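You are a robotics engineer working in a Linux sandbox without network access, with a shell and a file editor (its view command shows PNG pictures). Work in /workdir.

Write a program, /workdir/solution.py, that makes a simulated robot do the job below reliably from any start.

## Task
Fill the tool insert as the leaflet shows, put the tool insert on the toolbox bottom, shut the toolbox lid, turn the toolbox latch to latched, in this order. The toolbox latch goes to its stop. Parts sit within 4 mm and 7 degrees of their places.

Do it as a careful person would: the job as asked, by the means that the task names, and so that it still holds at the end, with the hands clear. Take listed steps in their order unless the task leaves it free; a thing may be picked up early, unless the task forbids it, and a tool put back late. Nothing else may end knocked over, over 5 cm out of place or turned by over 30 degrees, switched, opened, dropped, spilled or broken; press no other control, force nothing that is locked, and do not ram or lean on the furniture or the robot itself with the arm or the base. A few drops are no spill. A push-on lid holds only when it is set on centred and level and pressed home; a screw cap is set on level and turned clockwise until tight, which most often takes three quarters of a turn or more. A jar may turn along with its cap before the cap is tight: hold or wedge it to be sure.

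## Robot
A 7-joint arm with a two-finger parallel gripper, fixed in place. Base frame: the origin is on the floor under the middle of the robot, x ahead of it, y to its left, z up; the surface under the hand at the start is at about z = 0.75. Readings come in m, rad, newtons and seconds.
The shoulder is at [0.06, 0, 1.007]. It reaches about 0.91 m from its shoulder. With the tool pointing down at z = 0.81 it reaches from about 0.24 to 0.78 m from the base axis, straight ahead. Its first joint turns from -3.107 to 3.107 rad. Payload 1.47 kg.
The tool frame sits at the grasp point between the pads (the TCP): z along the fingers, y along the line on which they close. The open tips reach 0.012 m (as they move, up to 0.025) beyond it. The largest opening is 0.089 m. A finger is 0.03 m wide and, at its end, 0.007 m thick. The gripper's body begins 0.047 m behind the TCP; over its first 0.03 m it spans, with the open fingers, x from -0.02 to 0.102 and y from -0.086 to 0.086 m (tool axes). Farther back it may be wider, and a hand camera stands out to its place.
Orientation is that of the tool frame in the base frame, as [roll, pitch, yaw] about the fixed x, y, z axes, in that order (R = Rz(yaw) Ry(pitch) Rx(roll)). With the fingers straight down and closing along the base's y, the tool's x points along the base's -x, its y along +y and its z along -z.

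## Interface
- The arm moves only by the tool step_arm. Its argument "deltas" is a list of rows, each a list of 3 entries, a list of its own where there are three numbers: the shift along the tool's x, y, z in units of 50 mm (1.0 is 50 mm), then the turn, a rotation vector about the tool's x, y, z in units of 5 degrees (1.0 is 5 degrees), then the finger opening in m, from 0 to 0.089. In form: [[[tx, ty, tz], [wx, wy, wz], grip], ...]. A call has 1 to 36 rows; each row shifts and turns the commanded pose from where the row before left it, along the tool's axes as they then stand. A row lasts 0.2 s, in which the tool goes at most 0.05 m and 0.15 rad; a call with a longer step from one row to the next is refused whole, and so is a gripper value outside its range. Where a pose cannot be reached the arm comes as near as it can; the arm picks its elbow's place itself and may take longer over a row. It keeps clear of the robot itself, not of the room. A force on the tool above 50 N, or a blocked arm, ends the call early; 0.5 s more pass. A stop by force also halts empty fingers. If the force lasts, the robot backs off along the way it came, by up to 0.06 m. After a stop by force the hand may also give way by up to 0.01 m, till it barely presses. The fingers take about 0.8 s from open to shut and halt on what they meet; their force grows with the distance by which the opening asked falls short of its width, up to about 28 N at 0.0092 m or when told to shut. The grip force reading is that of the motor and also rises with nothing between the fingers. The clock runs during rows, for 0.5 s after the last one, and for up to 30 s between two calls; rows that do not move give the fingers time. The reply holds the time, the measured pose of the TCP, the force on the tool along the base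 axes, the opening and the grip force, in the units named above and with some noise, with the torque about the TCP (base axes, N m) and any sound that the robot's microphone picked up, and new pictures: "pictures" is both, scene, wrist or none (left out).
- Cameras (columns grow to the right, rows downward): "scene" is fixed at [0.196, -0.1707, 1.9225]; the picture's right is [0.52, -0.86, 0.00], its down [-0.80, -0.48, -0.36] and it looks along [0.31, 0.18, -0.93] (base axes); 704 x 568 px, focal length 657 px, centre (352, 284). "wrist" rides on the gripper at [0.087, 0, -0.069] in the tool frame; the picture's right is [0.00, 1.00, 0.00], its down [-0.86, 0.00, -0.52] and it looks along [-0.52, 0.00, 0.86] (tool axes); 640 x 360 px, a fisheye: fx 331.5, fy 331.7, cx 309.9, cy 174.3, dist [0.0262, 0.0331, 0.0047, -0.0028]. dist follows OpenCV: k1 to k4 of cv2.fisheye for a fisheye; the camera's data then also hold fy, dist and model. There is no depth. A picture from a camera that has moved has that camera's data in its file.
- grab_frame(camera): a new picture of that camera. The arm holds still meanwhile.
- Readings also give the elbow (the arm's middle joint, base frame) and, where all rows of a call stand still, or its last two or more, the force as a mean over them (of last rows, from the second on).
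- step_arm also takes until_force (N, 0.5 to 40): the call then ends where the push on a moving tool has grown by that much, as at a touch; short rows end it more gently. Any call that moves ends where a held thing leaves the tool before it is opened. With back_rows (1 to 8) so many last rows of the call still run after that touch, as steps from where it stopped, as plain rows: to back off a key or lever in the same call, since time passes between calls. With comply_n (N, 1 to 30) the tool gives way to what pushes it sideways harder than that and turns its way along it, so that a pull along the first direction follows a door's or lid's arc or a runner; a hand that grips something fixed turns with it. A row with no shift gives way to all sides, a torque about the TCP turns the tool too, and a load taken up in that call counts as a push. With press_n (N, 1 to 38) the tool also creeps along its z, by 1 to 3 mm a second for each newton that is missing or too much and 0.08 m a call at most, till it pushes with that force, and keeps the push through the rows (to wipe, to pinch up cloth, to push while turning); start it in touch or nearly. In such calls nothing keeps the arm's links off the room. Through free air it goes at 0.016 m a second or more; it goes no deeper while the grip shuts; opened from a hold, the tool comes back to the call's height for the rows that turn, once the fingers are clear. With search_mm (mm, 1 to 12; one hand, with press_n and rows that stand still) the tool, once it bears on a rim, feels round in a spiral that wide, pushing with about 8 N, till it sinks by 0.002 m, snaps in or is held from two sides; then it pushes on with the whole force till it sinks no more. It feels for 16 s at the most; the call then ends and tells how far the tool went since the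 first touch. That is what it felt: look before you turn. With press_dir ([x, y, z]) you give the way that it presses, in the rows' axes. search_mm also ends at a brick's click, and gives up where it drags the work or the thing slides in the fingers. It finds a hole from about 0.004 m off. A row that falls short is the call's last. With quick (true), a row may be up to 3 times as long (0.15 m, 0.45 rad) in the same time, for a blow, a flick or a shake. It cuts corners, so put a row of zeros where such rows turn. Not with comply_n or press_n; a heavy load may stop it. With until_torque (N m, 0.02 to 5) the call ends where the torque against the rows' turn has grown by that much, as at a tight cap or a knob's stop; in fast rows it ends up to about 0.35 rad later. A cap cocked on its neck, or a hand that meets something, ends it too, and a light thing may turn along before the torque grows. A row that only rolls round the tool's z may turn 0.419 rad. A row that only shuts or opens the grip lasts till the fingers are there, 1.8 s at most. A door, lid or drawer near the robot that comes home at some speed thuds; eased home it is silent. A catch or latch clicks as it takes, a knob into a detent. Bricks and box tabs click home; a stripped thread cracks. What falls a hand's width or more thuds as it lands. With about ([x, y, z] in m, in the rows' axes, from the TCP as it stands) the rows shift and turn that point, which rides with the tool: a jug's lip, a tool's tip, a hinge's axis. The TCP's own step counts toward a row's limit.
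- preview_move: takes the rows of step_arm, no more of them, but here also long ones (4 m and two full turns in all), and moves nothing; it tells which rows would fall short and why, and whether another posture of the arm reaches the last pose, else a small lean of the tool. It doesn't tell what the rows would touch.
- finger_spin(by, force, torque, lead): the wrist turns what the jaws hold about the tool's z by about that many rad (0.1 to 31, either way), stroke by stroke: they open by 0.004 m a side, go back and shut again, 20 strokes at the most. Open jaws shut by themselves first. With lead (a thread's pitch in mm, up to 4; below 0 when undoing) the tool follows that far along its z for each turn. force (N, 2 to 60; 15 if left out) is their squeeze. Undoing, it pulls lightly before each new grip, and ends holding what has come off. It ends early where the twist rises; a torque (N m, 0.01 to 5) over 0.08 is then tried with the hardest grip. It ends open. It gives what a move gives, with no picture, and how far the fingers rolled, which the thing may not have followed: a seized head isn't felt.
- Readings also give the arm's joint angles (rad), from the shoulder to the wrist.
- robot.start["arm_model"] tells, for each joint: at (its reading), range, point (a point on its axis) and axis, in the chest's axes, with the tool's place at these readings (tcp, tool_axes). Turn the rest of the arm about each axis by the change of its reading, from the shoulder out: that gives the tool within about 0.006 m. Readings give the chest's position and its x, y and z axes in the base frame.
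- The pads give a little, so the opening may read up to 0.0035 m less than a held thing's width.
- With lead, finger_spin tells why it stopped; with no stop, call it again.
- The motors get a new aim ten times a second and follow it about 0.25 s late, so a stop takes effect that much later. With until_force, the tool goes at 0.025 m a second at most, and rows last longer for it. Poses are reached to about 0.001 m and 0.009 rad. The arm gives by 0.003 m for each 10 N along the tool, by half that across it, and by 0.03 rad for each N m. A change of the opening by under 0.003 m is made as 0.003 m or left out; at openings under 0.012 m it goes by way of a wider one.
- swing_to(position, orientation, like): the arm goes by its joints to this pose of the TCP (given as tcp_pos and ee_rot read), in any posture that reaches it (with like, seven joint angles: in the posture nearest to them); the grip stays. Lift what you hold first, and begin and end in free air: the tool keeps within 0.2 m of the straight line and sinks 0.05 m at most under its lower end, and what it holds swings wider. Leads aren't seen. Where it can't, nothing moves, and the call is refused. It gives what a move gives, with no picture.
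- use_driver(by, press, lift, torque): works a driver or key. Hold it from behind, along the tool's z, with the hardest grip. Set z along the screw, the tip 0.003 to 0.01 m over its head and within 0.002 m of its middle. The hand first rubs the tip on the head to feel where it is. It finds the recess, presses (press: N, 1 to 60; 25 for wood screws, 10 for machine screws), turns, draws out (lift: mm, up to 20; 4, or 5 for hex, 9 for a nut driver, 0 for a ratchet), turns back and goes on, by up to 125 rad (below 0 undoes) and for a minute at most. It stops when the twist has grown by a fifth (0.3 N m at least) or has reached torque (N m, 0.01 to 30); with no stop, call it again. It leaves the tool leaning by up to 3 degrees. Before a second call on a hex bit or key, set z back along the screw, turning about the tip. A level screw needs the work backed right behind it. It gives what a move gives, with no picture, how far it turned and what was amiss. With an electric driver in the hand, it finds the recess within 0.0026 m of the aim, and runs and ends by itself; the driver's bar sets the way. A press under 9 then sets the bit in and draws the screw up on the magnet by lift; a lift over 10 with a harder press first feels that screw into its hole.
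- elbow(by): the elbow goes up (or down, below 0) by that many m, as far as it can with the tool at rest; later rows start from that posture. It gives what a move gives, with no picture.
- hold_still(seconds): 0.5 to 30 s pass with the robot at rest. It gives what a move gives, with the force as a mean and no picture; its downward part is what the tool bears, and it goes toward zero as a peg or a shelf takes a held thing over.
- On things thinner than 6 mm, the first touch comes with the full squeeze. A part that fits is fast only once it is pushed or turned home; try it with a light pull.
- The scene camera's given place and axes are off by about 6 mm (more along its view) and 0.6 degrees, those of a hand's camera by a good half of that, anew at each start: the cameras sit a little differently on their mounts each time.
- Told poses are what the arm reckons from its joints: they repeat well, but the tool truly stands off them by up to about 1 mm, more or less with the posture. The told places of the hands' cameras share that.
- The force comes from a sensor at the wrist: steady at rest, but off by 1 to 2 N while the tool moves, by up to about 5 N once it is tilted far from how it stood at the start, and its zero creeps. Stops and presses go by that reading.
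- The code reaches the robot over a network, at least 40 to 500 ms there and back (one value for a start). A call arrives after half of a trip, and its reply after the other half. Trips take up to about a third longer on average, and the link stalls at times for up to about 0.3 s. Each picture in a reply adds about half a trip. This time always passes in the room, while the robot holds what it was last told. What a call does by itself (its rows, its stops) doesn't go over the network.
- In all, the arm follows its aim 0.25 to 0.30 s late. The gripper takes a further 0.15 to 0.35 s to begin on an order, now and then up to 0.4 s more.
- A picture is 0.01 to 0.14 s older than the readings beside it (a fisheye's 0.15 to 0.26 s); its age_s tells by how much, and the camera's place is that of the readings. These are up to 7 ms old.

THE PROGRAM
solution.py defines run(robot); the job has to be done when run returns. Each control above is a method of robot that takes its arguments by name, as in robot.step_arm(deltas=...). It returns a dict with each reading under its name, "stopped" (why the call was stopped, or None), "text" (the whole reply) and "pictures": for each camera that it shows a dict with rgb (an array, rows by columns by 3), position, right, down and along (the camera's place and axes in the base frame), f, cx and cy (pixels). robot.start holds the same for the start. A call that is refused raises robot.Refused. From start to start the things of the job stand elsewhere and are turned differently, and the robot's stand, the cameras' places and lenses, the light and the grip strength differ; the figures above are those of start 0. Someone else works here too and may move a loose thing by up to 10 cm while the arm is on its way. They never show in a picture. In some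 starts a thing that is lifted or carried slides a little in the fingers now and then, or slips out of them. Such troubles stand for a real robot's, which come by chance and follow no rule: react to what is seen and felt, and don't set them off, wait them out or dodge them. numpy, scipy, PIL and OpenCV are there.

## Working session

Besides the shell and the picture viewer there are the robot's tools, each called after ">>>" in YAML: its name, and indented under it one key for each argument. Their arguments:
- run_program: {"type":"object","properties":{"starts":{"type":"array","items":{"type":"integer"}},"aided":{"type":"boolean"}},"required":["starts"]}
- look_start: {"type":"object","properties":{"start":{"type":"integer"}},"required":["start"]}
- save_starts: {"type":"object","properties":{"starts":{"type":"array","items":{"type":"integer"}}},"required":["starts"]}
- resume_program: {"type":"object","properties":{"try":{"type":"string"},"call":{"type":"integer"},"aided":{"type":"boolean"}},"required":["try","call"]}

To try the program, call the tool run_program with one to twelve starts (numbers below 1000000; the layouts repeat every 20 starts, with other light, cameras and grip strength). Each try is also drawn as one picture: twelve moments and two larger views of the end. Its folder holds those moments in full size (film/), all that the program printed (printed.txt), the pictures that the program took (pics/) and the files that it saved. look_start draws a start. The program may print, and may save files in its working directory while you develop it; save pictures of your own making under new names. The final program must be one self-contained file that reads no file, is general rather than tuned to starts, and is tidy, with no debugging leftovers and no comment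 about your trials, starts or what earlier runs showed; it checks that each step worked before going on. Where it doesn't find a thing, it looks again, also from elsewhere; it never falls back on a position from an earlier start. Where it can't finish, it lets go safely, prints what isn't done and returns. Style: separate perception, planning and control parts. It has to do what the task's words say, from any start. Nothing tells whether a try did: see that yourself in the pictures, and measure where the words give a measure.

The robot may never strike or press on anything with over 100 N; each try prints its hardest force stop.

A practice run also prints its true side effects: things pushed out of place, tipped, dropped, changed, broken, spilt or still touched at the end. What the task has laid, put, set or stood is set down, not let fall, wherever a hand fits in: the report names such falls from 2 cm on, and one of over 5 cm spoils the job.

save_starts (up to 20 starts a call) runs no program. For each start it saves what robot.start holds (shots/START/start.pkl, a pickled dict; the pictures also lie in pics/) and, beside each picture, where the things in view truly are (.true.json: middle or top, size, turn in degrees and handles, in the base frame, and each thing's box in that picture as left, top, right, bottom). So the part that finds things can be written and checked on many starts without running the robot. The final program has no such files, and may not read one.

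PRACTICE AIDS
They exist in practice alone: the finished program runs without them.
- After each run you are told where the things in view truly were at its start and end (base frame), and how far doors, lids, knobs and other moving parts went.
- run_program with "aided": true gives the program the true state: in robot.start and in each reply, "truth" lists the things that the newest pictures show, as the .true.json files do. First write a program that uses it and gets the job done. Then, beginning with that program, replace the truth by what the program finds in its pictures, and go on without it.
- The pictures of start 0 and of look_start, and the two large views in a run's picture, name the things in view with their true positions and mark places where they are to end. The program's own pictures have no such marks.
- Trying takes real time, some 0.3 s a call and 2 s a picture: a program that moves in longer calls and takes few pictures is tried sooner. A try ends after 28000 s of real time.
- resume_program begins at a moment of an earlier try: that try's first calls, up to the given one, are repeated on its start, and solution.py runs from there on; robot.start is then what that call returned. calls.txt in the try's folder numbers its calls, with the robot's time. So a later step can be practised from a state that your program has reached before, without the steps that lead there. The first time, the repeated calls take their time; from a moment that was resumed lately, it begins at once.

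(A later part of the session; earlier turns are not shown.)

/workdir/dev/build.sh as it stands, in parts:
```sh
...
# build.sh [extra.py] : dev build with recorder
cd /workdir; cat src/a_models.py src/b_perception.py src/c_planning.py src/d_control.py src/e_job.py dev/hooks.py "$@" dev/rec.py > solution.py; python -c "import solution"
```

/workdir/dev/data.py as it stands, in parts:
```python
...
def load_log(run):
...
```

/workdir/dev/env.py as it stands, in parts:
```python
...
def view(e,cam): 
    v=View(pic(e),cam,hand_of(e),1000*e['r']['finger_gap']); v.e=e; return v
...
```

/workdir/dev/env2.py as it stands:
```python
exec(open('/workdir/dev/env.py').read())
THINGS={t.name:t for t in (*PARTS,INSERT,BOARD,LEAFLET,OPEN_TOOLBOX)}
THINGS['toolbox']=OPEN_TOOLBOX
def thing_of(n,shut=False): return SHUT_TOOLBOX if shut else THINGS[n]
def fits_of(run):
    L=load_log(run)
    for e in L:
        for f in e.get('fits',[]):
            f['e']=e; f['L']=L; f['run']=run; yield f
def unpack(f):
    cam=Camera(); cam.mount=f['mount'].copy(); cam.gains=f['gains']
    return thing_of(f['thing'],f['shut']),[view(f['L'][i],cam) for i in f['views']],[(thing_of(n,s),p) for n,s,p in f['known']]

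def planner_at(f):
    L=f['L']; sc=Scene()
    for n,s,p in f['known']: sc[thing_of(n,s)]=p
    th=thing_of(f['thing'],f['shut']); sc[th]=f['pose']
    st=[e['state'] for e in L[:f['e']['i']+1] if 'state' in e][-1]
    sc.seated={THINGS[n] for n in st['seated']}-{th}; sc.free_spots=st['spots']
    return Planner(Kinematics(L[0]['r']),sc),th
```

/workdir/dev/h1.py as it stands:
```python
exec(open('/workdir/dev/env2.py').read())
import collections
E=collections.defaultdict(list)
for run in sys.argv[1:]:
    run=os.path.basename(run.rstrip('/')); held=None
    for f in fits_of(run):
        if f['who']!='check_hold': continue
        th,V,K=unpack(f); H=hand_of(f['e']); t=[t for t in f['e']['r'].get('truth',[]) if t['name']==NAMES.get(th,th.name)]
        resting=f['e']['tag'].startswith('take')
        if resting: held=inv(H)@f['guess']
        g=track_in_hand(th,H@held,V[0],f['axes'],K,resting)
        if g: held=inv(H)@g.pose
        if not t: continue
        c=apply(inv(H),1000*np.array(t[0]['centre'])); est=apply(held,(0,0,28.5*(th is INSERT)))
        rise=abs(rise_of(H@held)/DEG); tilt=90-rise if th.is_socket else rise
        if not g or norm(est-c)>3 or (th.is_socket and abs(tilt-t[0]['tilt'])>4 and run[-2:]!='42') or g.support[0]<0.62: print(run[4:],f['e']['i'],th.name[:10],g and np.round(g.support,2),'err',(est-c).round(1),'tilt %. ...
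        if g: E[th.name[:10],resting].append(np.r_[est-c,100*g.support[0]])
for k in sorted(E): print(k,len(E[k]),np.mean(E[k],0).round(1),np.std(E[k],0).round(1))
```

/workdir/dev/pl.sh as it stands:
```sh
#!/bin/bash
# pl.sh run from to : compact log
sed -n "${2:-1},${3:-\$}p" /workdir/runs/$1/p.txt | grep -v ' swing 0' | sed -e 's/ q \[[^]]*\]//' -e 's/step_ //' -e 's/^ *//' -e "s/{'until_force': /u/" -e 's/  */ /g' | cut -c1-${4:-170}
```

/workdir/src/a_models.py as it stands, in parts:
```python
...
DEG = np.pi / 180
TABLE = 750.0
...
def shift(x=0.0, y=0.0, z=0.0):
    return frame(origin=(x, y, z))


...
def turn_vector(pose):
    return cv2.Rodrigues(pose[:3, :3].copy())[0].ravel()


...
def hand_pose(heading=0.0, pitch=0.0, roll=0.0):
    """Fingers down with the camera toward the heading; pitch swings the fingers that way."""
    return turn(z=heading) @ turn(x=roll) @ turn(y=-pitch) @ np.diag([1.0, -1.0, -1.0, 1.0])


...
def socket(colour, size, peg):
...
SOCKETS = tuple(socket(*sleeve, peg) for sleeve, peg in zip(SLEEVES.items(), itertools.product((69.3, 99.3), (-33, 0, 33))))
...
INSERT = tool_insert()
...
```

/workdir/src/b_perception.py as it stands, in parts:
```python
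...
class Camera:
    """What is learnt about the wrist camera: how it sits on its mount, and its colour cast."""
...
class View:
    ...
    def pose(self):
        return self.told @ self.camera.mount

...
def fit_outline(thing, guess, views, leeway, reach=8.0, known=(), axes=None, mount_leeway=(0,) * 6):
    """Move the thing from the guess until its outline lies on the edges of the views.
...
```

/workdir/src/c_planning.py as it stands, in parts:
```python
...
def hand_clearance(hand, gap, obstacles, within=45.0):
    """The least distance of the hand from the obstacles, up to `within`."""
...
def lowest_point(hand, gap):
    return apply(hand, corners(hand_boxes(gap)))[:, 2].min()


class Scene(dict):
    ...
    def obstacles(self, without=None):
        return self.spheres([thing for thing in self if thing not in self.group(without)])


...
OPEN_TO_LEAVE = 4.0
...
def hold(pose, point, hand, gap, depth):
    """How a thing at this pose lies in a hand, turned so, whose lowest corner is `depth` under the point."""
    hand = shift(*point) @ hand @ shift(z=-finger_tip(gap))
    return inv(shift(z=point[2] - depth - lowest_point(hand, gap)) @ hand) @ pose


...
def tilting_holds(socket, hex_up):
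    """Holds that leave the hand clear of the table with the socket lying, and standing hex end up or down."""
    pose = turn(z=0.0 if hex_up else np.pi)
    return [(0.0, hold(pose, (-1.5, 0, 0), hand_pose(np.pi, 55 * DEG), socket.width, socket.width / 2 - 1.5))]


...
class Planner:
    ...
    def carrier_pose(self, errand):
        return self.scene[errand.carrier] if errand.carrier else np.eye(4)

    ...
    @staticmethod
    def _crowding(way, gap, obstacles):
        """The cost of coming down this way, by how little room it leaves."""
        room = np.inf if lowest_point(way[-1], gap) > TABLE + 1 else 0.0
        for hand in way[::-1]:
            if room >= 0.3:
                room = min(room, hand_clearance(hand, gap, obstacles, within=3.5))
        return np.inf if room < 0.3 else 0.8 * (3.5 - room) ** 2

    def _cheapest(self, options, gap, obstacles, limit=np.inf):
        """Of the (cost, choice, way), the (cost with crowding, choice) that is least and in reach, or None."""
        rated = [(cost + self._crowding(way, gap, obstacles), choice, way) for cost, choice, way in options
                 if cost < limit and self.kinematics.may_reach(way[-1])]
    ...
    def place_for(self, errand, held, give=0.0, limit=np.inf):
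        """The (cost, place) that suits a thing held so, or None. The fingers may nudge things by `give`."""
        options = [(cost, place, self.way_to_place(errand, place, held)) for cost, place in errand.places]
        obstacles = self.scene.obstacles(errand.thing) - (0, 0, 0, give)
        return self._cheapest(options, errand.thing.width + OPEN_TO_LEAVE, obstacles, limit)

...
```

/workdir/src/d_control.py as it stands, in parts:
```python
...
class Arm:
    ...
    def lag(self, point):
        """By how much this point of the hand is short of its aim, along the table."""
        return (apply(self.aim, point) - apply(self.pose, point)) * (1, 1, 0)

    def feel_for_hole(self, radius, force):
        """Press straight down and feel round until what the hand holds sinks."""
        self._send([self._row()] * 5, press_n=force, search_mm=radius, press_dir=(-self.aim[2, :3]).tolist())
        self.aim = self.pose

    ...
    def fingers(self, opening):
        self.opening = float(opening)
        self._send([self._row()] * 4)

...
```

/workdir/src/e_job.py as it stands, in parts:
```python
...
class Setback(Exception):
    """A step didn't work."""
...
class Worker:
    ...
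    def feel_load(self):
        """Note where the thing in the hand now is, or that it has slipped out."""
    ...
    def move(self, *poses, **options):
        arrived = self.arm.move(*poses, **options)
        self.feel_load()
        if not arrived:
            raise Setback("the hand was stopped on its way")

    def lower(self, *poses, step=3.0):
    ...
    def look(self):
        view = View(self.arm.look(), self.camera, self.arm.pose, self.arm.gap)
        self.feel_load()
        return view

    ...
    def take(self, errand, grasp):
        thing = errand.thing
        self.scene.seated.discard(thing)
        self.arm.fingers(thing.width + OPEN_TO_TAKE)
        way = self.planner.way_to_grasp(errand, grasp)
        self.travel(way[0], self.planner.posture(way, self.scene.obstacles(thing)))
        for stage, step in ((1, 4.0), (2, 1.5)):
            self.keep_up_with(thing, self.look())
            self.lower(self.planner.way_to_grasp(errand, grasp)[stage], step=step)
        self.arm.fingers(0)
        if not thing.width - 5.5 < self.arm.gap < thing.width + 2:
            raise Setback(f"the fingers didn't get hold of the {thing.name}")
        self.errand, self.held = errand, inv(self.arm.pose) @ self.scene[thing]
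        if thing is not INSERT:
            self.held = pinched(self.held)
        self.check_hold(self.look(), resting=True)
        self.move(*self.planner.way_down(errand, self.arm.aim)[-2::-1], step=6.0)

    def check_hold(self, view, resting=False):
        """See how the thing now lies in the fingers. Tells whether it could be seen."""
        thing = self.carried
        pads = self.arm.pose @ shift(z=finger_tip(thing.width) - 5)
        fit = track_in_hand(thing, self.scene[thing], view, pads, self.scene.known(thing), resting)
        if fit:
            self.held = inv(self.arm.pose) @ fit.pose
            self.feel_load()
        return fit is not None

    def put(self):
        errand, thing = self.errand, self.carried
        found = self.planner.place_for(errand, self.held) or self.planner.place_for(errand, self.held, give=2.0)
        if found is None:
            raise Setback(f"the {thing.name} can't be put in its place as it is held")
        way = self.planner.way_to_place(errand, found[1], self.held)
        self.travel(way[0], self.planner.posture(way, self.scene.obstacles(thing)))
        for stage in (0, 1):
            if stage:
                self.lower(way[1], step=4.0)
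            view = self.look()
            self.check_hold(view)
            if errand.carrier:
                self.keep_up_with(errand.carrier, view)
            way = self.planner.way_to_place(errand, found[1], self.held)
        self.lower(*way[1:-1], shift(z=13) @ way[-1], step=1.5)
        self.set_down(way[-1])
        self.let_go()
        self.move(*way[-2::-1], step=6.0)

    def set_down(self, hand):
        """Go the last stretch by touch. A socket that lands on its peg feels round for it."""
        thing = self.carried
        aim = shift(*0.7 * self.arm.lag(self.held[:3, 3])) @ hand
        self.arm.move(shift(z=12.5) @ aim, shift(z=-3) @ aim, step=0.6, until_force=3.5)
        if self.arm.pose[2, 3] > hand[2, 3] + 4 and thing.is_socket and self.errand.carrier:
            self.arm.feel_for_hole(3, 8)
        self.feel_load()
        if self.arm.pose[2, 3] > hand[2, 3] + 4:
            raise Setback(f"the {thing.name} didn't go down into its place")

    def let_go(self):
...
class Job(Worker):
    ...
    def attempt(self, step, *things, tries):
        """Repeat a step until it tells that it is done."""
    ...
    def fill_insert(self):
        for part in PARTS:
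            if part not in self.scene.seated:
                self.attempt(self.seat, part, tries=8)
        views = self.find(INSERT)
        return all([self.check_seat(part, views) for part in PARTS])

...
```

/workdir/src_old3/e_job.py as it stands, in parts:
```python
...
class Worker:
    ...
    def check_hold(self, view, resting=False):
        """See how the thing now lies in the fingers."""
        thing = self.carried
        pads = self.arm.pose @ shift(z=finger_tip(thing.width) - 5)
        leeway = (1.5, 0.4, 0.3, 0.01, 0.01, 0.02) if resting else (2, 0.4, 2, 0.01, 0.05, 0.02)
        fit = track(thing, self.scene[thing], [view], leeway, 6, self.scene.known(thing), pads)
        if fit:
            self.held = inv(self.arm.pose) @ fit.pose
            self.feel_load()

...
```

```bash
cd /workdir; python dev/h1.py runs/016_start44 2>&1 | head -30; grep -n '#24[0-9]\|#25[0-9]\|#26[0-3]' runs/016_start44/p.txt | sed -e 's/ q \[[^]]*\]//' | cut -c1-200
```

```text
start44 290 purple soc [0.53] err [-3.4 -0.1 -0.5] tilt 90 90 true [ 9.  1. 24.]
start44 293 purple soc [0.63] err [-4.7  0.  -0.6] tilt 72 90 true [ 9.  0. 25.]
start44 295 purple soc [0.59] err [-3.7  0.  -1. ] tilt 74 93 true [ 9.  0. 25.]
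('big cross-', False) 2 [-1.   1.1 -1.  81.8] [0.1 0.3 0.5 6.9]
('big cross-', True) 1 [-0.7  0.9 -0.7 81.6] [0. 0. 0. 0.]
('green sock', False) 2 [-1.3 -0.4  0.9 78.4] [0.1 0.  0.1 1.4]
('green sock', True) 1 [-1.5 -0.3  0.7 87.7] [0. 0. 0. 0.]
('mains test', False) 2 [-0.5 -0.5 -0.9 90.5] [0.2 0.3 0.3 2.4]
('mains test', True) 1 [-0.6  0.5 -0.7 96.5] [0. 0. 0. 0.]
('pink socke', False) 2 [ 0.3 -0.9 -0.7 80.3] [0.1 0.5 0.1 1.5]
('pink socke', True) 1 [-0.4 -0.3 -0.6 66.9] [0. 0. 0. 0.]
('purple soc', False) 14 [-1.1  0.1 -0.7 80.4] [1.4 0.6 0.8 9.4]
('purple soc', True) 7 [-0.6 -0.3 -0.1 75.7] [ 1.5  0.3  0.4 11.9]
('red socket', False) 2 [ 0.4  1.1 -1.2 90.4] [0.  0.3 0.1 2.3]
('red socket', True) 1 [-0.  -0.6  0.5 95.6] [0. 0. 0. 0.]
('slim cross', False) 2 [-0.2 -0.3 -1.  92.7] [0.2 0.2 0.1 1.1]
('slim cross', True) 1 [-0.   0.8 -0.4 82.8] [0. 0. 0. 0.]
('slim flat ', False) 2 [ 0.1 -0.6 -1.4 88.1] [0.2 0.2 0.6 0.8]
('slim flat ', True) 1 [-0.7  0.7  0.5 83.6] [0. 0. 0. 0.]
('tool inser', False) 2 [-0.9  0.4 -1.4 76.7] [0.  0.2 0.1 2.7]
('tool inser', True) 1 [ 0.   0.6 -0.8 64.9] [0. 0. 0. 0.]
('white sock', False) 2 [-0.9  0.6  0.5 76.3] [0.2 0.2 0.  2.6]
('white sock', True) 1 [-1.4 -0.3  0.3 83.9] [0. 0. 0. 0.]
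('yellow soc', False) 2 [-0.3 -0.7 -1.1 89.6] [0.2 0.1 0.1 6.4]
('yellow soc', True) 1 [ 0.1 -0.4 -0.5 87.5] [0. 0. 0. 0.]
401:   #240 step_ 3  t 597.7 [592.8, -428.4, 793.2] F [0.3, 0.19, 0.31] g 16.8 21.2 PIC  
403:   #241 step_ 13  t 601.1 [592.9, -428.2, 863.1] F [0.5, 0.2, 0.0] g 16.8 20.9   
405:   #242 swing 0  t 607.6 [425.7, -423.9, 858.1] F [0.4, 0.2, -0.1] g 16.8 20.6   
406:   #243 step_ 3  t 608.9 [425.8, -423.8, 858.0] F [0.37, 0.21, -0.05] g 16.8 21.1 PIC  
409:   #244 step_ 12 {'until_force': 5} t 612.1 [425.0, -424.0, 812.8] F [0.2, 0.1, -0.2] g 16.8 21.1   
410:   #245 step_ 3  t 613.4 [425.1, -424.1, 813.3] F [0.24, 0.04, -0.05] g 16.8 21.2 PIC  
413:   #246 step_ 9 {'until_force': 5} t 616.0 [425.0, -425.3, 800.8] F [0.3, -0.1, 0.2] g 16.8 21.8   
414:   #247 step_ 28 {'until_force': 3.5} t 619.4 [424.8, -424.8, 796.0] F [0.1, 0.0, 0.8] g 16.5 21.0  ["stopped in row 14: the force on the tool changed by as much as was asked; the commanded pose n
415:   #248 step_ 5 {'press_n': 8, 'search_mm': 3, 'press_dir': [0.022997972220302178, -0.0015922316783604906, 0.9997342437228186]} t 636.6 [427.4, -421.9, 795.5] F [-0.37, 0.35, 7.9] g 16.5 20.5  ['t
418:   #249 step_ 14 {'until_force': 10} t 640.0 [427.1, -419.6, 859.5] F [0.0, 0.1, -0.1] g 16.5 21.2   
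420:   #250 swing 0  t 641.4 [427.0, -418.7, 960.4] F [0.4, -0.3, 0.3] g 16.5 20.7   
421:   #251 swing 0  t 645.0 [503.0, -353.3, 959.8] F [0.2, -0.2, -0.1] g 16.5 20.8   
422:   #252 swing 0  t 646.1 [502.3, -354.3, 883.8] F [0.1, 0.3, 0.0] g 16.5 20.2   
423:   #253 step_ 3  t 647.3 [502.1, -354.2, 883.5] F [-0.05, 0.15, 0.0] g 16.5 20.8 PIC  
424:   #254 swing 0  t 651.5 [470.1, -328.1, 883.7] F [0.3, 0.1, -0.2] g 16.5 21.1   
425:   #255 step_ 3  t 652.7 [470.1, -328.1, 883.5] F [0.28, 0.02, -0.15] g 16.5 21.2 PIC  
428:   #256 swing 0  t 654.0 [469.6, -328.0, 910.3] F [-0.2, -0.5, -0.2] g 16.5 20.8   
429:   #257 swing 0  t 655.9 [427.6, -420.8, 910.3] F [0.0, 0.1, 0.2] g 16.5 20.3   
430:   #258 swing 0  t 656.9 [427.2, -421.5, 857.3] F [-0.2, 0.1, -0.4] g 16.5 20.7   
431:   #259 step_ 3  t 658.1 [427.4, -421.7, 858.0] F [0.17, -0.06, -0.12] g 16.5 20.9 PIC  
434:   #260 step_ 12 {'until_force': 5} t 661.4 [427.2, -420.1, 813.0] F [0.5, 0.2, 0.5] g 16.5 20.7   
435:   #261 step_ 3  t 662.6 [427.1, -420.0, 813.3] F [0.42, 0.05, 0.28] g 16.5 21.6 PIC  
438:   #262 step_ 9 {'until_force': 5} t 665.2 [427.5, -420.1, 801.3] F [-0.1, 0.1, 0.0] g 16.5 21.2   
439:   #263 step_ 28 {'until_force': 3.5} t 668.6 [427.1, -420.8, 796.4] F [0.6, 0.2, 0.5] g 16.5 20.3  ["stopped in row 14: the force on the tool changed by as much as was asked; the commanded pose n
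```

```bash
cd /workdir; grep -v '^   #' runs/016_start59/p.txt | awk '/== seat pink/{f=1} /== seat purple/{f=0} f' | cut -c1-150 | head -150
```

```text
== seat pink socket @205 
== find pink socket @205 
  fit locate pink socke ok [79 80] c0.59 s0.5 [ 1.6  0.2  2.9 -0.   5.8 -0.7]
  fit locate purple soc FAIL
  detect purple soc NONE 4.6s
  fit locate white sock ok [74 65] c0.29 s0.8 [-0.2 -0.2  0.6  0.   0.   0. ]
  detect white sock [72 64] c0.24 s0.8 [705.9 -83.4 771.5] -112/89 3.4s
  hex pink s -179/0 0.33
  hex pink s 0/0 -0.41
== take pink socket  @210 
  fit keep_up pink socke ok [86] c0.59 s0.0 [ 0.4 -0.1  0.   0.   0.  -0.1]
  fit keep_up pink socke ok [69] c0.42 s0.0 [ 0.4 -0.1 -0.   0.   0.  -0.7]
  fit check_h pink socke ok [66] c0.31 s0.0 [-0.4  0.2 -0.   0.   0.1  0.4]
== put  @219 pink socket
!! SETBACK the pink socket can't be put in its place as it is held @219
== back_off  @219 pink socket
== put  @220 pink socket
!! SETBACK the pink socket can't be put in its place as it is held @220
== back_off  @220 pink socket
== put  @220 pink socket
!! SETBACK the pink socket can't be put in its place as it is held @220
== put_aside  @220 pink socket
== back_off  @220 pink socket
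== put  @220 pink socket
!! SETBACK the pink socket can't be put in its place as it is held @220
== back_off  @220 pink socket
== put  @220 pink socket
!! SETBACK the pink socket can't be put in its place as it is held @220
== back_off  @220 pink socket
== put  @220 pink socket
!! SETBACK the pink socket can't be put in its place as it is held @220
== back_off  @223 
== seat pink socket @225 
== find pink socket @225 
  fit locate pink socke ok [78 88] c0.54 s0.5 [-0.6 -0.3  1.3 -0.   1.5  0.5]
  fit locate purple soc FAIL
  detect purple soc NONE 3.4s
  fit locate white sock ok [64] c0.25 s0.0 [ 0.3  0.2 -0.   0.   0.   0. ]
  detect white sock NONE 3.9s
  hex pink s 179/0 0.40
  hex pink s 0/0 -0.43
== take pink socket  @229 
  fit keep_up pink socke ok [87] c0.59 s0.0 [0.6 0.4 0.  0.  0.  0.7]
  fit keep_up pink socke ok [78] c0.49 s0.0 [ 0.5  0.1 -0.   0.   0.  -0.5]
  fit check_h pink socke ok [64] c0.41 s0.0 [-0.3  0.1 -0.   0.   0.3  0.1]
== put  @238 pink socket
!! SETBACK the pink socket can't be put in its place as it is held @238
== back_off  @238 pink socket
== put  @239 pink socket
!! SETBACK the pink socket can't be put in its place as it is held @239
== back_off  @239 pink socket
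== put  @239 pink socket
!! SETBACK the pink socket can't be put in its place as it is held @239
== put_aside  @239 pink socket
== back_off  @239 pink socket
== put  @239 pink socket
!! SETBACK the pink socket can't be put in its place as it is held @239
== back_off  @239 pink socket
== put  @239 pink socket
!! SETBACK the pink socket can't be put in its place as it is held @239
== back_off  @239 pink socket
== put  @239 pink socket
!! SETBACK the pink socket can't be put in its place as it is held @239
== back_off  @242 
== seat pink socket @244 
== find pink socket @244 
  fit locate pink socke ok [76 82] c0.59 s0.7 [-0.9  0.2  1.6  0.   0.5  0.3]
  fit locate purple soc FAIL
  detect purple soc NONE 3.4s
  fit locate white sock ok [64] c0.32 s0.0 [ 0.3 -0.2  0.   0.   0.   0. ]
  detect white sock NONE 4.1s
  hex pink s 179/0 0.34
  hex pink s 0/0 -0.42
== take pink socket  @248 
  fit keep_up pink socke ok [88] c0.51 s0.0 [ 0.6  0.2  0.   0.   0.  -0.3]
  fit keep_up pink socke ok [77] c0.44 s0.0 [ 0.1  0.1 -0.   0.   0.   0.4]
  fit check_h pink socke ok [58] c0.39 s0.0 [-0.4  0.2 -0.   0.   0.1  0.4]
== put  @257 pink socket
  fit check_h pink socke ok [50] c0.19 s0.0 [ 1.8  0.8 -2.3  0.1  0.7  0.5]
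  fit check_h pink socke ok [60] c0.11 s0.0 [ 2.1 -0.  -1.6  0.  -2.  -0.4]
!! SETBACK the pink socket didn't go down into its place @263
== back_off  @263 pink socket
== put  @264 pink socket
!! SETBACK the pink socket can't be put in its place as it is held @264
== back_off  @264 pink socket
== put  @264 pink socket
!! SETBACK the pink socket can't be put in its place as it is held @264
== put_aside  @264 pink socket
== back_off  @264 pink socket
== put  @264 pink socket
!! SETBACK the pink socket can't be put in its place as it is held @264
== back_off  @264 pink socket
== put  @264 pink socket
!! SETBACK the pink socket can't be put in its place as it is held @264
== back_off  @264 pink socket
== put  @264 pink socket
!! SETBACK the pink socket can't be put in its place as it is held @264
== back_off  @267 
== seat pink socket @269 
== find pink socket @269 
  fit locate pink socke FAIL [81 35] c0.64 s0.1 [-0.2 -0.1  0.1  0.   0.1  0.9]
  detect pink socke [74 77] c0.51 s0.4 [ 549.  -229.7  759. ] 66/0 4.1s
  hex pink s 66/0 0.37
  hex pink s -113/0 -0.40
== take pink socket  @273 
  fit keep_up pink socke ok [89] c0.99 s0.0 [ 0.2  0.1 -0.  -0.   0.  -1.1]
  fit keep_up pink socke ok [82] c0.99 s0.0 [ 0.4  0.  -0.   0.  -0.   0.4]
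  fit check_h pink socke ok [77] c1.00 s0.0 [ 0.3  0.8  0.  -0.1 -0.2 -1. ]
== put  @284 pink socket
  fit check_h pink socke ok [79] c0.54 s0.0 [-4.1 -0.2  2.3  0.2  1.1 -0. ]
  fit check_h pink socke ok [76] c0.38 s0.0 [-0.7  0.1  1.4  0.1  1.7 -0.4]
== seat pink socket @294 
== find pink socket @294 
  fit locate pink socke ok [80 69] c0.51 s1.1 [-0.9  0.   2.1  0.   0.   0. ]
  hex pink s -164/89 0.46
  hex pink s -164/89 0.48
== take pink socket  @298 
  fit keep_up pink socke ok [70] c0.54 s0.0 [ 0.7 -0.2  0.   0.   0.   0. ]
  fit keep_up pink socke ok [72] c0.65 s0.0 [-0.7 -0.  -0.   0.   0.   0. ]
  fit check_h pink socke ok [62] c0.80 s0.0 [ 0.1 -0.1 -0.2  0.2  0.5 -0. ]
== put  @307 pink socket
  fit check_h pink socke ok [70] c0.36 s0.0 [ 1.2  0.9 -1.7  0.1  1.6 -0.1]
  fit keep_up tool inser ok [81] c0.90 s0.0 [ 0.2  0.1  0.   0.  -0.   0. ]
  fit check_h pink socke ok [77] c0.31 s0.0 [-1.2  0.3  0.8  0.2 -0.8  0. ]
  fit keep_up tool inser ok [76] c0.84 s0.0 [-0.3  0.4  0.  -0.  -0.  -0.1]
  fit keep_up tool inser ok [84] c0.98 s0.0 [-1.3 -0.   0.  -0.  -0.  -0.1]
  fit check_s pink socke ok [84] c0.60 s0.0 [-0.9  0.1  1.  -0.   2.5  0. ]
```

```bash
cd /workdir; grep -v '^   #' runs/016_start44/p.txt | awk '/== seat purple/{f=1} /== seat white/{f=0} f' | grep -v 'keep_up\|white\|hex' | cut -c1-130 | head -120
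```

```text
== seat purple socket @226 
== find purple socket @226 
  fit locate purple soc ok [86 92] c0.40 s0.4 [0.1 0.2 0.8 0.  0.  0. ]
== take purple socket  @232 
  fit check_h purple soc ok [91] c0.46 s0.0 [-0.4 -0.6 -0.1  0.   0.1 -0.4]
== put  @241 purple socket
  fit check_h purple soc ok [87] c0.58 s0.0 [ 0.9  1.  -0.6  0.1  1.4  0.7]
  fit check_h purple soc ok [81] c0.65 s0.0 [ 0.6  0.1 -0.1 -0.  -0.1  0.1]
!! SETBACK the purple socket didn't go down into its place @248
== back_off  @248 purple socket
== find tool insert @249 purple socket
  fit locate tool inser ok [77 89] c0.59 s0.3 [-4.5  1.2 -0.   0.   0.  -0.8]
== put  @255 purple socket
  fit check_h purple soc FAIL [35] c0.38 s0.0 [ 1.4 -0.4 -0.2 -0.2  1.  -0.4]
  fit check_h purple soc FAIL [38] c0.49 s0.0 [ 1.5 -0.2 -0.8 -0.   0.5 -0.2]
!! SETBACK the purple socket didn't go down into its place @264
== back_off  @264 purple socket
== find tool insert @265 purple socket
  fit locate tool inser ok [77 89] c0.62 s0.3 [-5.2  2.2 -0.  -0.   0.  -1.2]
== put  @271 purple socket
!! SETBACK the purple socket slipped out of the fingers @273
== back_off  @273 
== seat purple socket @274 
== find purple socket @274 
  fit locate purple soc FAIL [27 27] c0.83 s0.8 [0.6 0.6 0.  0.  0.  0. ]
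  detect purple soc [61 89] c0.74 s2.2 [ 432.  -449.8  758.5] -91/0 2.6s
  fit locate purple soc ok [75 89] c0.65 s0.4 [-0.2  0.4  0.5  0.   0.3  0.4]
== take purple socket  @282 
  fit check_h purple soc ok [58] c0.74 s0.0 [-1.   0.5 -0.  -0.1  0.1  0.4]
== put  @291 purple socket
  fit check_h purple soc ok [61] c0.67 s0.0 [-1.7 -0.4  2.   0.1 -2.3 -0.4]
  fit check_h purple soc ok [58] c0.86 s0.0 [-0.3 -0.4  0.5  0.1 -0.7 -0.1]
== seat purple socket @299 
== find purple socket @299 
  fit locate purple soc ok [69 58] c0.65 s0.3 [ 2.4 -0.6  3.5 -0.  -2.4  0.1]
  detect purple soc [73 85] c0.66 s0.3 [ 239.5 -509.   758.5] 20/0 2.2s
== take purple socket  @303 
  fit check_h purple soc ok [77] c0.85 s0.0 [ 0.5  0.1 -0.1 -0.2 -0.3  0.3]
== put  @314 purple socket
  fit check_h purple soc ok [85] c0.50 s0.0 [-2.  -0.3  1.2 -0.  -2.5  0.5]
  fit check_h purple soc ok [76] c0.65 s0.0 [-0.6 -0.2  0.4 -0.1 -0.7  0.5]
== seat purple socket @324 
== find purple socket @324 
  fit locate purple soc ok [92 83] c0.65 s0.8 [0.8 0.  1.2 0.  0.  0. ]
== take purple socket  @328 
  fit check_h purple soc ok [75] c0.54 s0.0 [ 0.6  0.4 -0.1  0.   0.5  0.3]
== put  @337 purple socket
!! SETBACK the purple socket slipped out of the fingers @338
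== back_off  @338 
== seat purple socket @340 
== find purple socket @340 
  fit locate purple soc FAIL [33 28] c0.70 s0.4 [0.5 2.  1.6 0.  0.  0. ]
  detect purple soc [90 71] c0.79 s0.5 [ 331.3 -492.8  758.5] -18/0 2.3s
  fit locate purple soc ok [76 87] c0.60 s0.5 [-0.9 -0.1  1.3  0.   2.2  0.6]
== take purple socket  @348 
  fit check_h purple soc ok [68] c0.21 s0.0 [-0.6 -0.1 -0.  -0.   0.3 -0.3]
== put  @357 purple socket
  fit check_h purple soc ok [78] c0.12 s0.0 [ 3.  -0.3 -4.3 -0.  -1.7  0.3]
  fit check_h purple soc ok [74] c0.13 s0.0 [ 1.5 -0.  -0.9 -0.   0.5  0.1]
!! SETBACK the purple socket didn't go down into its place @363
== back_off  @363 purple socket
== put  @364 purple socket
!! SETBACK the purple socket can't be put in its place as it is held @364
== back_off  @364 purple socket
== put  @364 purple socket
!! SETBACK the purple socket can't be put in its place as it is held @364
== put_aside  @364 purple socket
== back_off  @364 purple socket
== put  @364 purple socket
!! SETBACK the purple socket can't be put in its place as it is held @364
== back_off  @364 purple socket
== put  @364 purple socket
!! SETBACK the purple socket can't be put in its place as it is held @364
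== back_off  @364 purple socket
== put  @364 purple socket
!! SETBACK the purple socket can't be put in its place as it is held @364
== back_off  @367 
== seat purple socket @369 
== find purple socket @369 
  fit locate purple soc FAIL [78 30] c0.78 s0.3 [-0.1 -0.3  0.2 -0.  -0.6  0.2]
  detect purple soc [75 84] c0.62 s0.4 [ 244.8 -507.9  758.5] 20/0 2.5s
== take purple socket  @373 
  fit check_h purple soc ok [82] c0.84 s0.0 [ 0.4 -0.1 -0.  -0.  -0.3  0.2]
== put  @384 purple socket
  fit check_h purple soc ok [84] c0.37 s0.0 [-1.7 -0.3  0.4  0.  -4.8  0.4]
  fit check_h purple soc ok [85] c0.62 s0.0 [-0.5 -0.2  0.3 -0.  -0.4  0.3]
== seat purple socket @394 
== find purple socket @394 
  fit locate purple soc ok [92 83] c0.56 s0.8 [ 0.5 -0.   0.8  0.   0.   0. ]
== take purple socket  @398 
  fit check_h purple soc ok [87] c0.60 s0.0 [ 0.1 -0.1 -0.2 -0.1  0.5 -0.1]
== put  @407 purple socket
  fit check_h purple soc ok [87] c0.60 s0.0 [-1.7  0.3 -0.3  0.1 -0.1  0.2]
  fit check_h purple soc ok [83] c0.64 s0.0 [-0.1  0.2 -0.   0.1 -0.   0.1]
  fit check_s purple soc ok [80] c0.76 s0.0 [-0.1  0.2  0.7 -0.   0.9  0. ]
```

```bash
cd /workdir; python dev/see.py 016_start44 280 330 check_h,keep_up purple
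```

```text
285 keep_up True est [-13.5  -0.8  91.1] rise -0 true [-10.6  -0.9  92.4] tilt 89 yaw -1.0 gap 26.0
287 keep_up True est [-0.4 -0.4 48. ] rise -0 true [ 3.  -0.3 49.5] tilt 89 yaw -1.0 gap 26.0
290 check_h True est [ 5.4  0.5 24.2] rise -0 true [ 9.1  0.6 24.4] tilt 90 yaw -2.0 gap 16.8
293 check_h True est [ 3.7  0.1 26.2] rise 2 true [ 9.3  0.4 24.8] tilt 90 yaw 110.0 gap 16.8
295 check_h True est [ 3.3 -0.3 26.7] rise 1 true [ 8.6  0.3 25. ] tilt 93 yaw 108.0 gap 16.8
308 keep_up True est [-62.9   0.6  67.4] rise -0 true [-63.4   0.9  67.4] tilt 90 yaw 110.0 gap 26.0
310 keep_up True est [-26.1   0.4  41.6] rise -0 true [-26.6   0.7  41.8] tilt 90 yaw 110.0 gap 26.0
313 check_h True est [-5.1  0.1 28. ] rise 0 true [-5.8  0.2 28.6] tilt 89 yaw 109.0 gap 16.8
318 check_h True est [-7.  -0.2 29.2] rise 87 true [-5.9  0.1 28.4] tilt 2 yaw 128.0 gap 16.8
320 check_h True est [-7.6 -0.4 29.6] rise 89 true [-5.6  0.4 28.5] tilt 2 yaw 129.0 gap 16.8
```

View /workdir/v/a.png

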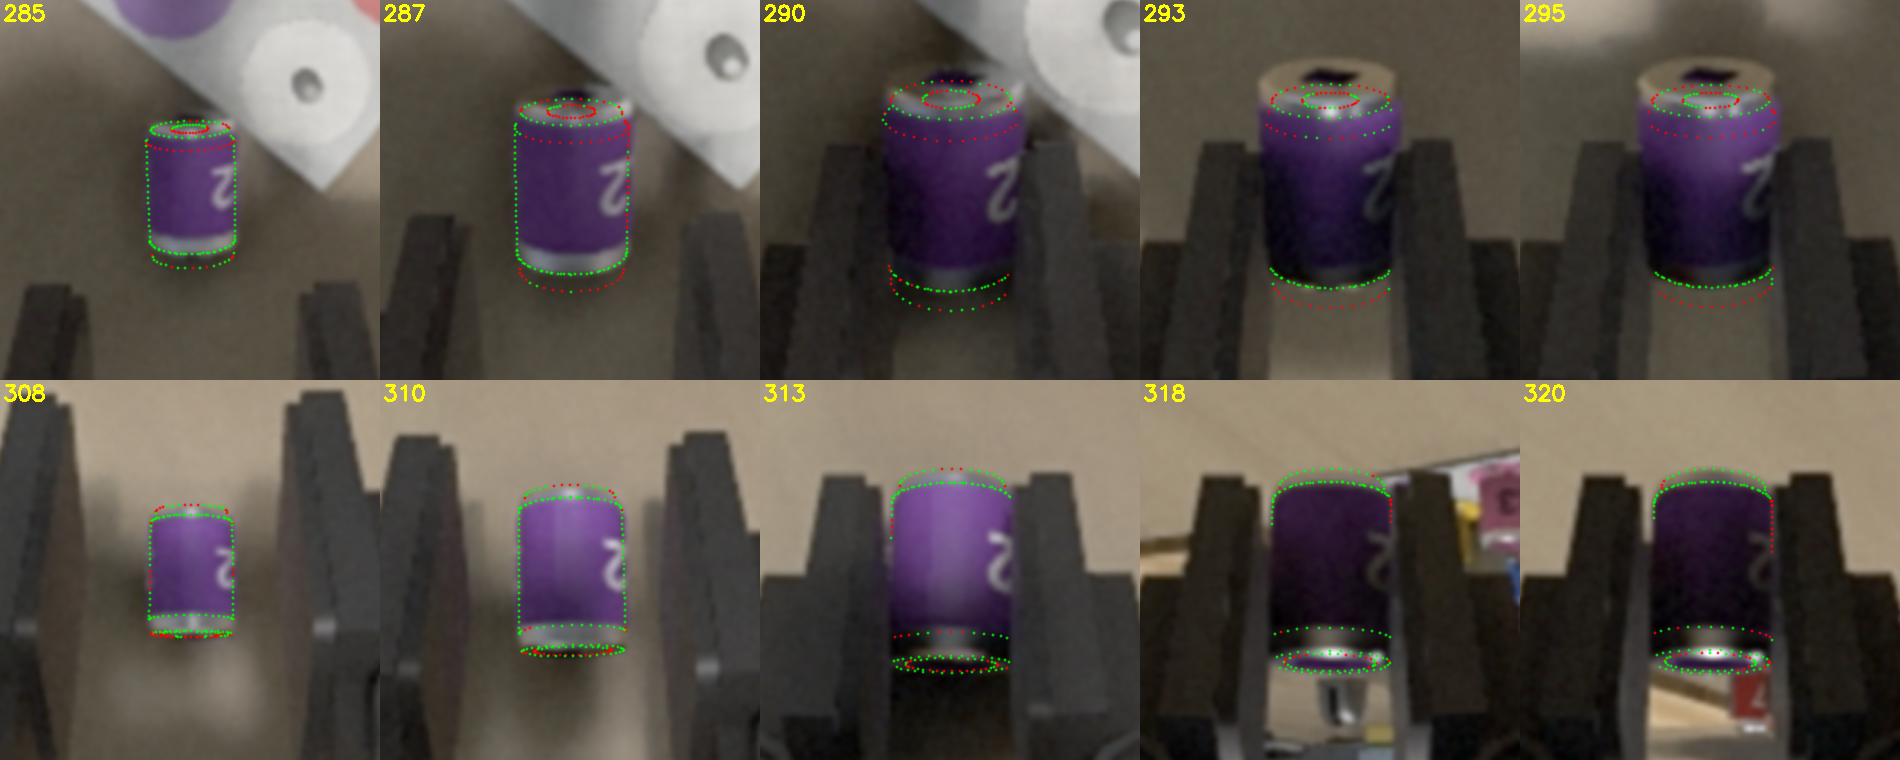

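```bash
cd /workdir; for r in 58 59; do grep -v '^   #' runs/016_start$r/p.txt | head -14 | cut -c1-150; done; grep -n 'stopped on its' runs/016_start58/p.txt
```

```text
== take_stock  @0 
== survey  @0 
== calibrate  @8 
  fit locate tool inser ok [85] c0.87 s0.0 [-0.7 -2.3  0.   0.   0.   2.3]
!! SETBACK the views of the tool insert don't agree @20
== back_off  @20 
== take_stock  @22 
== survey  @22 
== calibrate  @30 
  fit locate tool inser ok [88] c0.87 s0.0 [-2.2 -0.6  0.   0.   0.   1.2]
  detect big cross- [ 97 100  96] c0.97 s0.5 [ 523.5 -279.7  760.3] -84/-3 6.0s
  detect slim flat  [ 98 100  92 100] c0.68 s0.2 [ 608.4 -465.2  755.4] 32/0 6.2s
  detect slim cross [96 93 99] c0.89 s0.2 [ 590.6 -529.   755.3] 18/-2 6.6s
  detect mains test [94 93 91 90] c0.59 s0.3 [ 680.3 -330.3  756.5] -41/-2 13.5s
== take_stock  @0 
== survey  @0 
== calibrate  @8 
  fit locate tool inser ok [88] c0.88 s0.0 [ 3.1  4.3  0.  -0.  -0.  -3.3]
!! SETBACK the views of the tool insert don't agree @20
== back_off  @20 
== take_stock  @22 
== survey  @22 
== calibrate  @30 
  fit locate tool inser ok [87] c0.88 s0.0 [-0.1 -4.3  0.  -0.  -0.   3.6]
  detect big cross- [85 98 97] c0.99 s0.6 [ 517.4 -246.5  760.3] -57/-3 6.5s
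  detect slim flat  [100 100 100  94] c0.74 s0.5 [ 653.2 -359.2  755.4] -22/0 5.8s
  detect slim cross [97 75 78] c0.87 s0.7 [ 576.5 -507.4  755.3] 1/-2 9.5s
  detect mains test [84 91 88 85] c0.61 s0.5 [ 671.4 -229.   756.5] -66/-2 11.3s
361:!! SETBACK the hand was stopped on its way @218
```

```bash
cd /workdir; dev/pl.sh 016_start58 345 365; cat > dev/cal3.py <<'E'
exec(open('/workdir/dev/env2.py').read())
for run in sys.argv[1:]:
    run=os.path.basename(run.rstrip('/'))
    L=load_log(run); F=[f for f in fits_of(run) if f['e']['tag'].startswith('calibrate')]
    for f in F:
        i0=f['e']['i']; E=[f['e']]
        for e in L[i0+1:]:
            if not e['tag'].startswith('calibrate'): break
            if 'file' in e: E.append(e)
        E=E[:5]
        cam=Camera(); cam.gains=f['gains']; V=[view(e,cam) for e in E]
        g=fit_outline(INSERT,f['pose'],V,(20,20,0.5,0,0,0.3),14,mount_leeway=(4,4,4,.01,.01,.01))
        t=[t for t in f['e']['r']['truth'] if t['name']=='tool insert'][0]
        print(run,i0,len(V),np.round(g.support,2),'%.1f'%g.strain,cam.mount[:3,3].round(1),(turn_vector(cam.mount)/DEG).round(2),g.pose[:3,3].round(1),t['centre'],[round(1000*np.linalg.norm(np.array(e['r']['tcp_pos'])-E[1]['r']['tcp_pos'])) for e in E])
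E
python dev/cal3.py runs/016_* runs/015_*
```

```text
#209 3 t 526.9 [683.7, 8.7, 866.0] F [-0.16, -0.14, -0.08] g 22.4 0.1 PIC 
fit keep_up yellow soc ok [81] c0.83 s0.0 [-0.2 -0.5 -0. 0. 0. 0. ]
#210 12 u5} t 530.1 [683.2, 8.4, 821.2] F [-0.1, -0.2, 0.2] g 22.4 0.1 
#211 3 t 531.3 [683.2, 8.4, 821.5] F [-0.14, -0.15, 0.19] g 22.4 0.1 PIC 
fit keep_up yellow soc ok [81] c0.89 s0.0 [-0.4 -0.1 -0. 0. 0. 0. ]
#212 17 u5} t 535.5 [682.4, 7.7, 795.4] F [-0.3, -0.3, 0.1] g 22.4 0.1 
#213 4 t 537.5 [682.4, 7.6, 795.6] F [-0.09, -0.29, 0.15] g 12.1 27.9 
#214 3 t 538.9 [682.4, 7.7, 795.6] F [-0.04, -0.32, 0.23] g 12.1 27.8 PIC 
fit check_h yellow soc ok [82] c0.52 s0.0 [-0.4 -0.7 -0.1 -0.4 0.4 0.8]
#215 13 t 542.2 [681.9, 7.6, 865.6] F [0.1, -0.3, -0.3] g 12.1 27.9 
== put @215 yellow socket
#217 3 t 545.1 [562.7, -54.6, 860.5] F [-0.05, -0.28, -0.13] g 12.1 27.5 PIC 
fit check_h yellow soc ok [81] c0.72 s0.0 [-0.9 -0.3 -0.1 0. 0.5 0.3]
fit keep_up tool inser ok [85] c0.76 s0.0 [-0.3 0.1 -0. 0. -0. 0. ]
#218 12 u5} t 547.7 [562.5, -54.0, 836.4] F [-0.5, -0.7, 1.1] g 12.1 28.0 ["stopped in row 9: the force on the tool changed by as much as was asked; the commanded pose no
!! SETBACK the hand was stopped on its way @218
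== back_off @218 yellow socket
#219 7 u10} t 549.7 [563.0, -54.4, 867.3] F [0.2, -0.5, -0.1] g 12.1 27.2 
== find tool insert @219 yellow socket
016_start42 10 5 [0.97 0.91 0.92 0.91 0.97] 0.5 [-0.6 -0.2 -1.9] [-0.04  0.25 -0.09] [528.2  45.8 753.5] [0.527, 0.045, 0.782] [122, 0, 19, 27, 19]Traceback (most recent call last):
  File "/workdir/dev/cal3.py", line 14, in <module>
    print(run,i0,len(V),np.round(g.support,2),'%.1f'%g.strain,cam.mount[:3,3].round(1),(turn_vector(cam.mount)/DEG).round(2),g.pose[:3,3].round(1),t['centre'],[round(1000*np.linalg.norm(np.array(e['r']['tcp_pos'])-E[1]['r']['tcp_pos'])) for e in E])
                                                                                                                                                                                                                      ~^^^
IndexError: list index out of range
```

```bash
cd /workdir; sed -i "s/startswith('calibrate')\]/startswith('calibrate') and f['thing']=='tool insert']/" dev/cal3.py; python dev/cal3.py runs/016_* runs/015_*
```

```text
016_start42 10 5 [0.97 0.91 0.92 0.91 0.97] 0.5 [-0.6 -0.2 -1.9] [-0.04  0.25 -0.09] [528.2  45.8 753.5] [0.527, 0.045, 0.782] [122, 0, 19, 27, 19]
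016_start43 10 5 [0.97 0.92 0.92 0.91 0.95] 0.6 [ 0.5 -1.4 -5.7] [0.35 0.15 0.09] [484.   41.6 753.4] [0.483, 0.042, 0.782] [134, 0, 18, 27, 20]
016_start44 10 5 [0.97 0.91 0.94 0.91 0.96] 0.9 [ 2.2  3.3 -4.6] [ 0.2  -0.17  0.19] [ 484.4 -339.9  753.5] [0.484, -0.34, 0.782] [130, 0, 19, 26, 19]
016_start46 10 5 [0.96 0.89 0.93 0.92 0.93] 0.6 [ 1.8  3.7 -5.2] [0.14 0.14 0.1 ] [528.7   9.2 753.4] [0.529, 0.008, 0.782] [130, 0, 19, 26, 19]
016_start48 10 5 [0.97 0.93 0.91 0.89 0.97] 0.7 [-1.5  1.2  2.4] [-0.31  0.01  0.08] [506.2   9.5 753.5] [0.507, 0.008, 0.782] [128, 0, 19, 27, 19]
016_start57 10 5 [0.96 0.9  0.95 0.91 0.95] 0.6 [ 0.1 -4.1 -1.2] [0.02 0.38 0.25] [526.3  43.  753.5] [0.525, 0.043, 0.782] [124, 0, 19, 27, 19]
016_start58 10 5 [0.95 0.05 0.05 0.06 0.09] 1.5 [ 1.6 -0.7 -1.5] [-0.13 -0.13 -0.03] [529.6 -62.2 753.5] [0.53, -0.063, 0.782] [142, 0, 19, 27, 19]
016_start58 32 5 [0.96 0.92 0.92 0.91 0.96] 0.6 [ 0.8 -0.5 -2.8] [-0.04 -0.05  0.11] [498.1  -8.6 753.5] [0.498, -0.009, 0.782] [140, 0, 19, 27, 18]
016_start59 10 5 [0.97 0.09 0.07 0.05 0.06] 1.9 [-0.3 -0.4  2.7] [0.02 0.2  0.22] [579.9 -33.2 753.6] [0.585, -0.029, 0.782] [134, 0, 18, 27, 19]
016_start59 32 5 [0.96 0.9  0.96 0.9  0.95] 0.6 [-2.  -0.8  4.3] [0.58 0.14 0.12] [519.4  -1.5 753.6] [0.52, -0.001, 0.782] [126, 0, 19, 26, 19]
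015_start0 10 5 [0.96 0.89 0.94 0.91 0.94] 0.6 [ 2.3  1.6 -1.2] [0.28 0.32 0.16] [483.1  39.5 753.5] [0.482, 0.04, 0.782] [142, 0, 20, 26, 19]
015_start6 10 5 [0.97 0.93 0.94 0.92 0.97] 0.6 [ 0.2 -1.9 -0.8] [ 0.03 -0.18  0.08] [529.4   7.8 753.5] [0.529, 0.008, 0.782] [132, 0, 19, 27, 19]
```

```bash
cd /workdir; cp -r src src_old4; python - <<'E'
import re
def sub(f,a,b):
    s=open('src/'+f).read(); assert s.count(a)==1,(f,a,s.count(a)); open('src/'+f,'w').write(s.replace(a,b))
sub('e_job.py','''        """See how the thing now lies in the fingers. Tells whether it could be seen."""''','''        """See how the thing now lies in the fingers."""''')
sub('e_job.py','''            self.feel_load()
        return fit is not None

    def put(self):''','''            self.feel_load()

    def put(self):''')
sub('e_job.py','''        self.set_down(way[-1])
''','''        self.set_down(way[-1])
        if errand.carrier:
            self.press_home(found[1])
''')
sub('e_job.py','''        """Go the last stretch by touch. A socket that lands on its peg feels round for it."""
        thing = self.carried
        aim = shift(*0.7 * self.arm.lag(self.held[:3, 3])) @ hand
        self.arm.move(shift(z=12.5) @ aim, shift(z=-3) @ aim, step=0.6, until_force=3.5)
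        if self.arm.pose[2, 3] > hand[2, 3] + 4 and thing.is_socket and self.errand.carrier:
            self.arm.feel_for_hole(3, 8)
        self.feel_load()
        if self.arm.pose[2, 3] > hand[2, 3] + 4:
            raise Setback(f"the {thing.name} didn't go down into its place")
''','''        """Go the last stretch by touch."""
        aim = shift(*0.7 * self.arm.lag(self.held[:3, 3])) @ hand
        self.arm.move(shift(z=12.5) @ aim, shift(z=-3) @ aim, step=0.6, until_force=3.5)
        self.feel_load()

    def make_sure_it_is_down(self, place):
        """After an early touch, see whether the thing has slid in the fingers; a socket on its peg feels round."""
        thing = self.carried
        limit = (self.planner.carrier_pose(self.errand) @ place)[2, 3] + 4
        if self.scene[thing][2, 3] > limit:
            self.check_hold(self.look())
        if self.scene[thing][2, 3] > limit and thing.is_socket:
            self.arm.feel_for_hole(3, 8)
            self.feel_load()
        if self.scene[thing][2, 3] > limit:
            raise Setback(f"the {thing.name} didn't go down into its place")
''')
sub('e_job.py','self.press_home(found[1])','self.make_sure_it_is_down(found[1])')
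sub('e_job.py','self.attempt(self.seat, part, tries=8)','self.attempt(self.seat, part, tries=12)')
sub('c_planning.py','''    def _crowding(way, gap, obstacles):
        """The cost of coming down this way, by how little room it leaves."""
        room = np.inf if lowest_point(way[-1], gap) > TABLE + 1 else 0.0
        for hand in way[::-1]:
            if room >= 0.3:
                room = min(room, hand_clearance(hand, gap, obstacles, within=3.5))
        return np.inf if room < 0.3 else 0.8 * (3.5 - room) ** 2

    def _cheapest(self, options, gap, obstacles, limit=np.inf):
        """Of the (cost, choice, way), the (cost with crowding, choice) that is least and in reach, or None."""
        rated = [(cost + self._crowding(way, gap, obstacles), choice, way) for cost, choice, way in options''','''    def _crowding(way, gap, obstacles, give):
        """The cost of coming down this way, by how little room it leaves."""
        room = np.inf if lowest_point(way[-1], gap) + give > TABLE + 1 else -np.inf
        for hand in way[::-1]:
            if room + give >= 0.3:
                room = min(room, hand_clearance(hand, gap, obstacles, within=3.5))
        return np.inf if room + give < 0.3 else 0.8 * (3.5 - room) ** 2

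    def _cheapest(self, options, gap, obstacles, limit, give=0.0):
        """Of the (cost, choice, way), the (cost with crowding, choice) that is least and in reach, or None."""
        rated = [(cost + self._crowding(way, gap, obstacles, give), choice, way) for cost, choice, way in options''')
sub('c_planning.py','''        obstacles = self.scene.obstacles(errand.thing) - (0, 0, 0, give)
        return self._cheapest(options, errand.thing.width + OPEN_TO_LEAVE, obstacles, limit)''','''        thing = errand.thing
        return self._cheapest(options, thing.width + OPEN_TO_LEAVE, self.scene.obstacles(thing), limit, give)''')
sub('c_planning.py','''    return [(0.0, hold(pose, (-1.5, 0, 0), hand_pose(np.pi, 55 * DEG), socket.width, socket.width / 2 - 1.5))]''','''    return [(cost, hold(pose, (slide, 0, 0), hand_pose(np.pi, pitch * DEG), socket.width, socket.width / 2 - 1.5))
            for cost, slide, pitch in ((0.0, -2.0, 63), (1.0, -0.7, 55))]''')
E
python - <<'E'
exec(open('/workdir/dev/env2.py').read())
for s in (SOCKETS[2],SOCKETS[3]):
  for c,h in tilting_holds(s,True):
    for rest in s.rests:
        hand=rest@inv(h); print(s.name,c,'lowest',round(lowest_point(hand,s.width+4)-TABLE,1),round(lowest_point(hand,s.width+9)-TABLE,1),'pitch',np.degrees(np.arccos(-hand[2,2])).round(0))
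E
```

```text
red socket 0.0 lowest 3.5 3.6 pitch 27.0
red socket 0.0 lowest 1.5 1.6 pitch 63.0
red socket 1.0 lowest 2.9 3.1 pitch 35.0
red socket 1.0 lowest 1.5 1.6 pitch 55.0
pink socket 0.0 lowest 3.6 3.8 pitch 27.0
pink socket 0.0 lowest 1.6 1.7 pitch 63.0
pink socket 1.0 lowest 3.0 3.2 pitch 35.0
pink socket 1.0 lowest 1.6 1.7 pitch 55.0
```

```bash
cd /workdir; ls -t dev | head -30; ls runs/016_start42; grep -n 'shut_lid\|stow_insert' runs/016_start*/p.txt | head -40; sed -n 1,12p runs/016_start42/calls.txt | cut -c1-150
```

```text
cal3.py
seats2.py
seats.py
h1.py
see.py
slides.py
p2.py
p1.py
env2.py
l6.py
bundle2.py
l5.py
l4.py
hooks.py
l3.py
l2.py
l1.py
u11.py
u13.py
u12.py
u10.py
rec.py
u9.py
u8.py
u7.py
u6.py
u5.py
u4.py
u3.py
u2.py
calls.txt
film
film.png
log.pkl
p.txt
pics
printed.txt
solution.py
runs/016_start42/p.txt:804:== stow_insert  @462 
runs/016_start42/p.txt:848:== shut_lid  @490 
runs/016_start42/p.txt:874:== shut_lid  @509 
runs/016_start42/p.txt:977:== shut_lid  @564 
runs/016_start43/p.txt:518:== stow_insert  @291 
runs/016_start43/p.txt:562:== shut_lid  @319 
runs/016_start43/p.txt:589:== shut_lid  @339 
runs/016_start43/p.txt:691:== shut_lid  @394 
runs/016_start44/p.txt:754:== stow_insert  @442 
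runs/016_start44/p.txt:798:== shut_lid  @470 
runs/016_start44/p.txt:824:== shut_lid  @489 
runs/016_start44/p.txt:915:== shut_lid  @536 
runs/016_start46/p.txt:531:== stow_insert  @308 
runs/016_start46/p.txt:575:== shut_lid  @336 
runs/016_start46/p.txt:602:== shut_lid  @356 
runs/016_start46/p.txt:710:== shut_lid  @415 
runs/016_start48/p.txt:558:== stow_insert  @307 
runs/016_start48/p.txt:603:== shut_lid  @336 
runs/016_start48/p.txt:630:== shut_lid  @356 
runs/016_start48/p.txt:759:== shut_lid  @427 
runs/016_start57/p.txt:616:== stow_insert  @344 
runs/016_start57/p.txt:660:== shut_lid  @372 
runs/016_start57/p.txt:687:== shut_lid  @392 
runs/016_start57/p.txt:784:== shut_lid  @443 
runs/016_start58/p.txt:565:== stow_insert  @328 
runs/016_start58/p.txt:610:== shut_lid  @356 
runs/016_start58/p.txt:637:== shut_lid  @376 
runs/016_start58/p.txt:737:== shut_lid  @427 
runs/016_start59/p.txt:679:== stow_insert  @364 
runs/016_start59/p.txt:724:== shut_lid  @392 
runs/016_start59/p.txt:750:== shut_lid  @411 
runs/016_start59/p.txt:841:== shut_lid  @458 
1 3.9 s swing_to
2 5.3 s step_arm
3 7.9 s swing_to
4 10.1 s step_arm
5 11.9 s swing_to
6 13.3 s step_arm
7 15.1 s swing_to
8 16.5 s step_arm
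9 21.8 s swing_to
10 23.2 s step_arm
11 24.9 s swing_to
12 26.2 s step_arm
```

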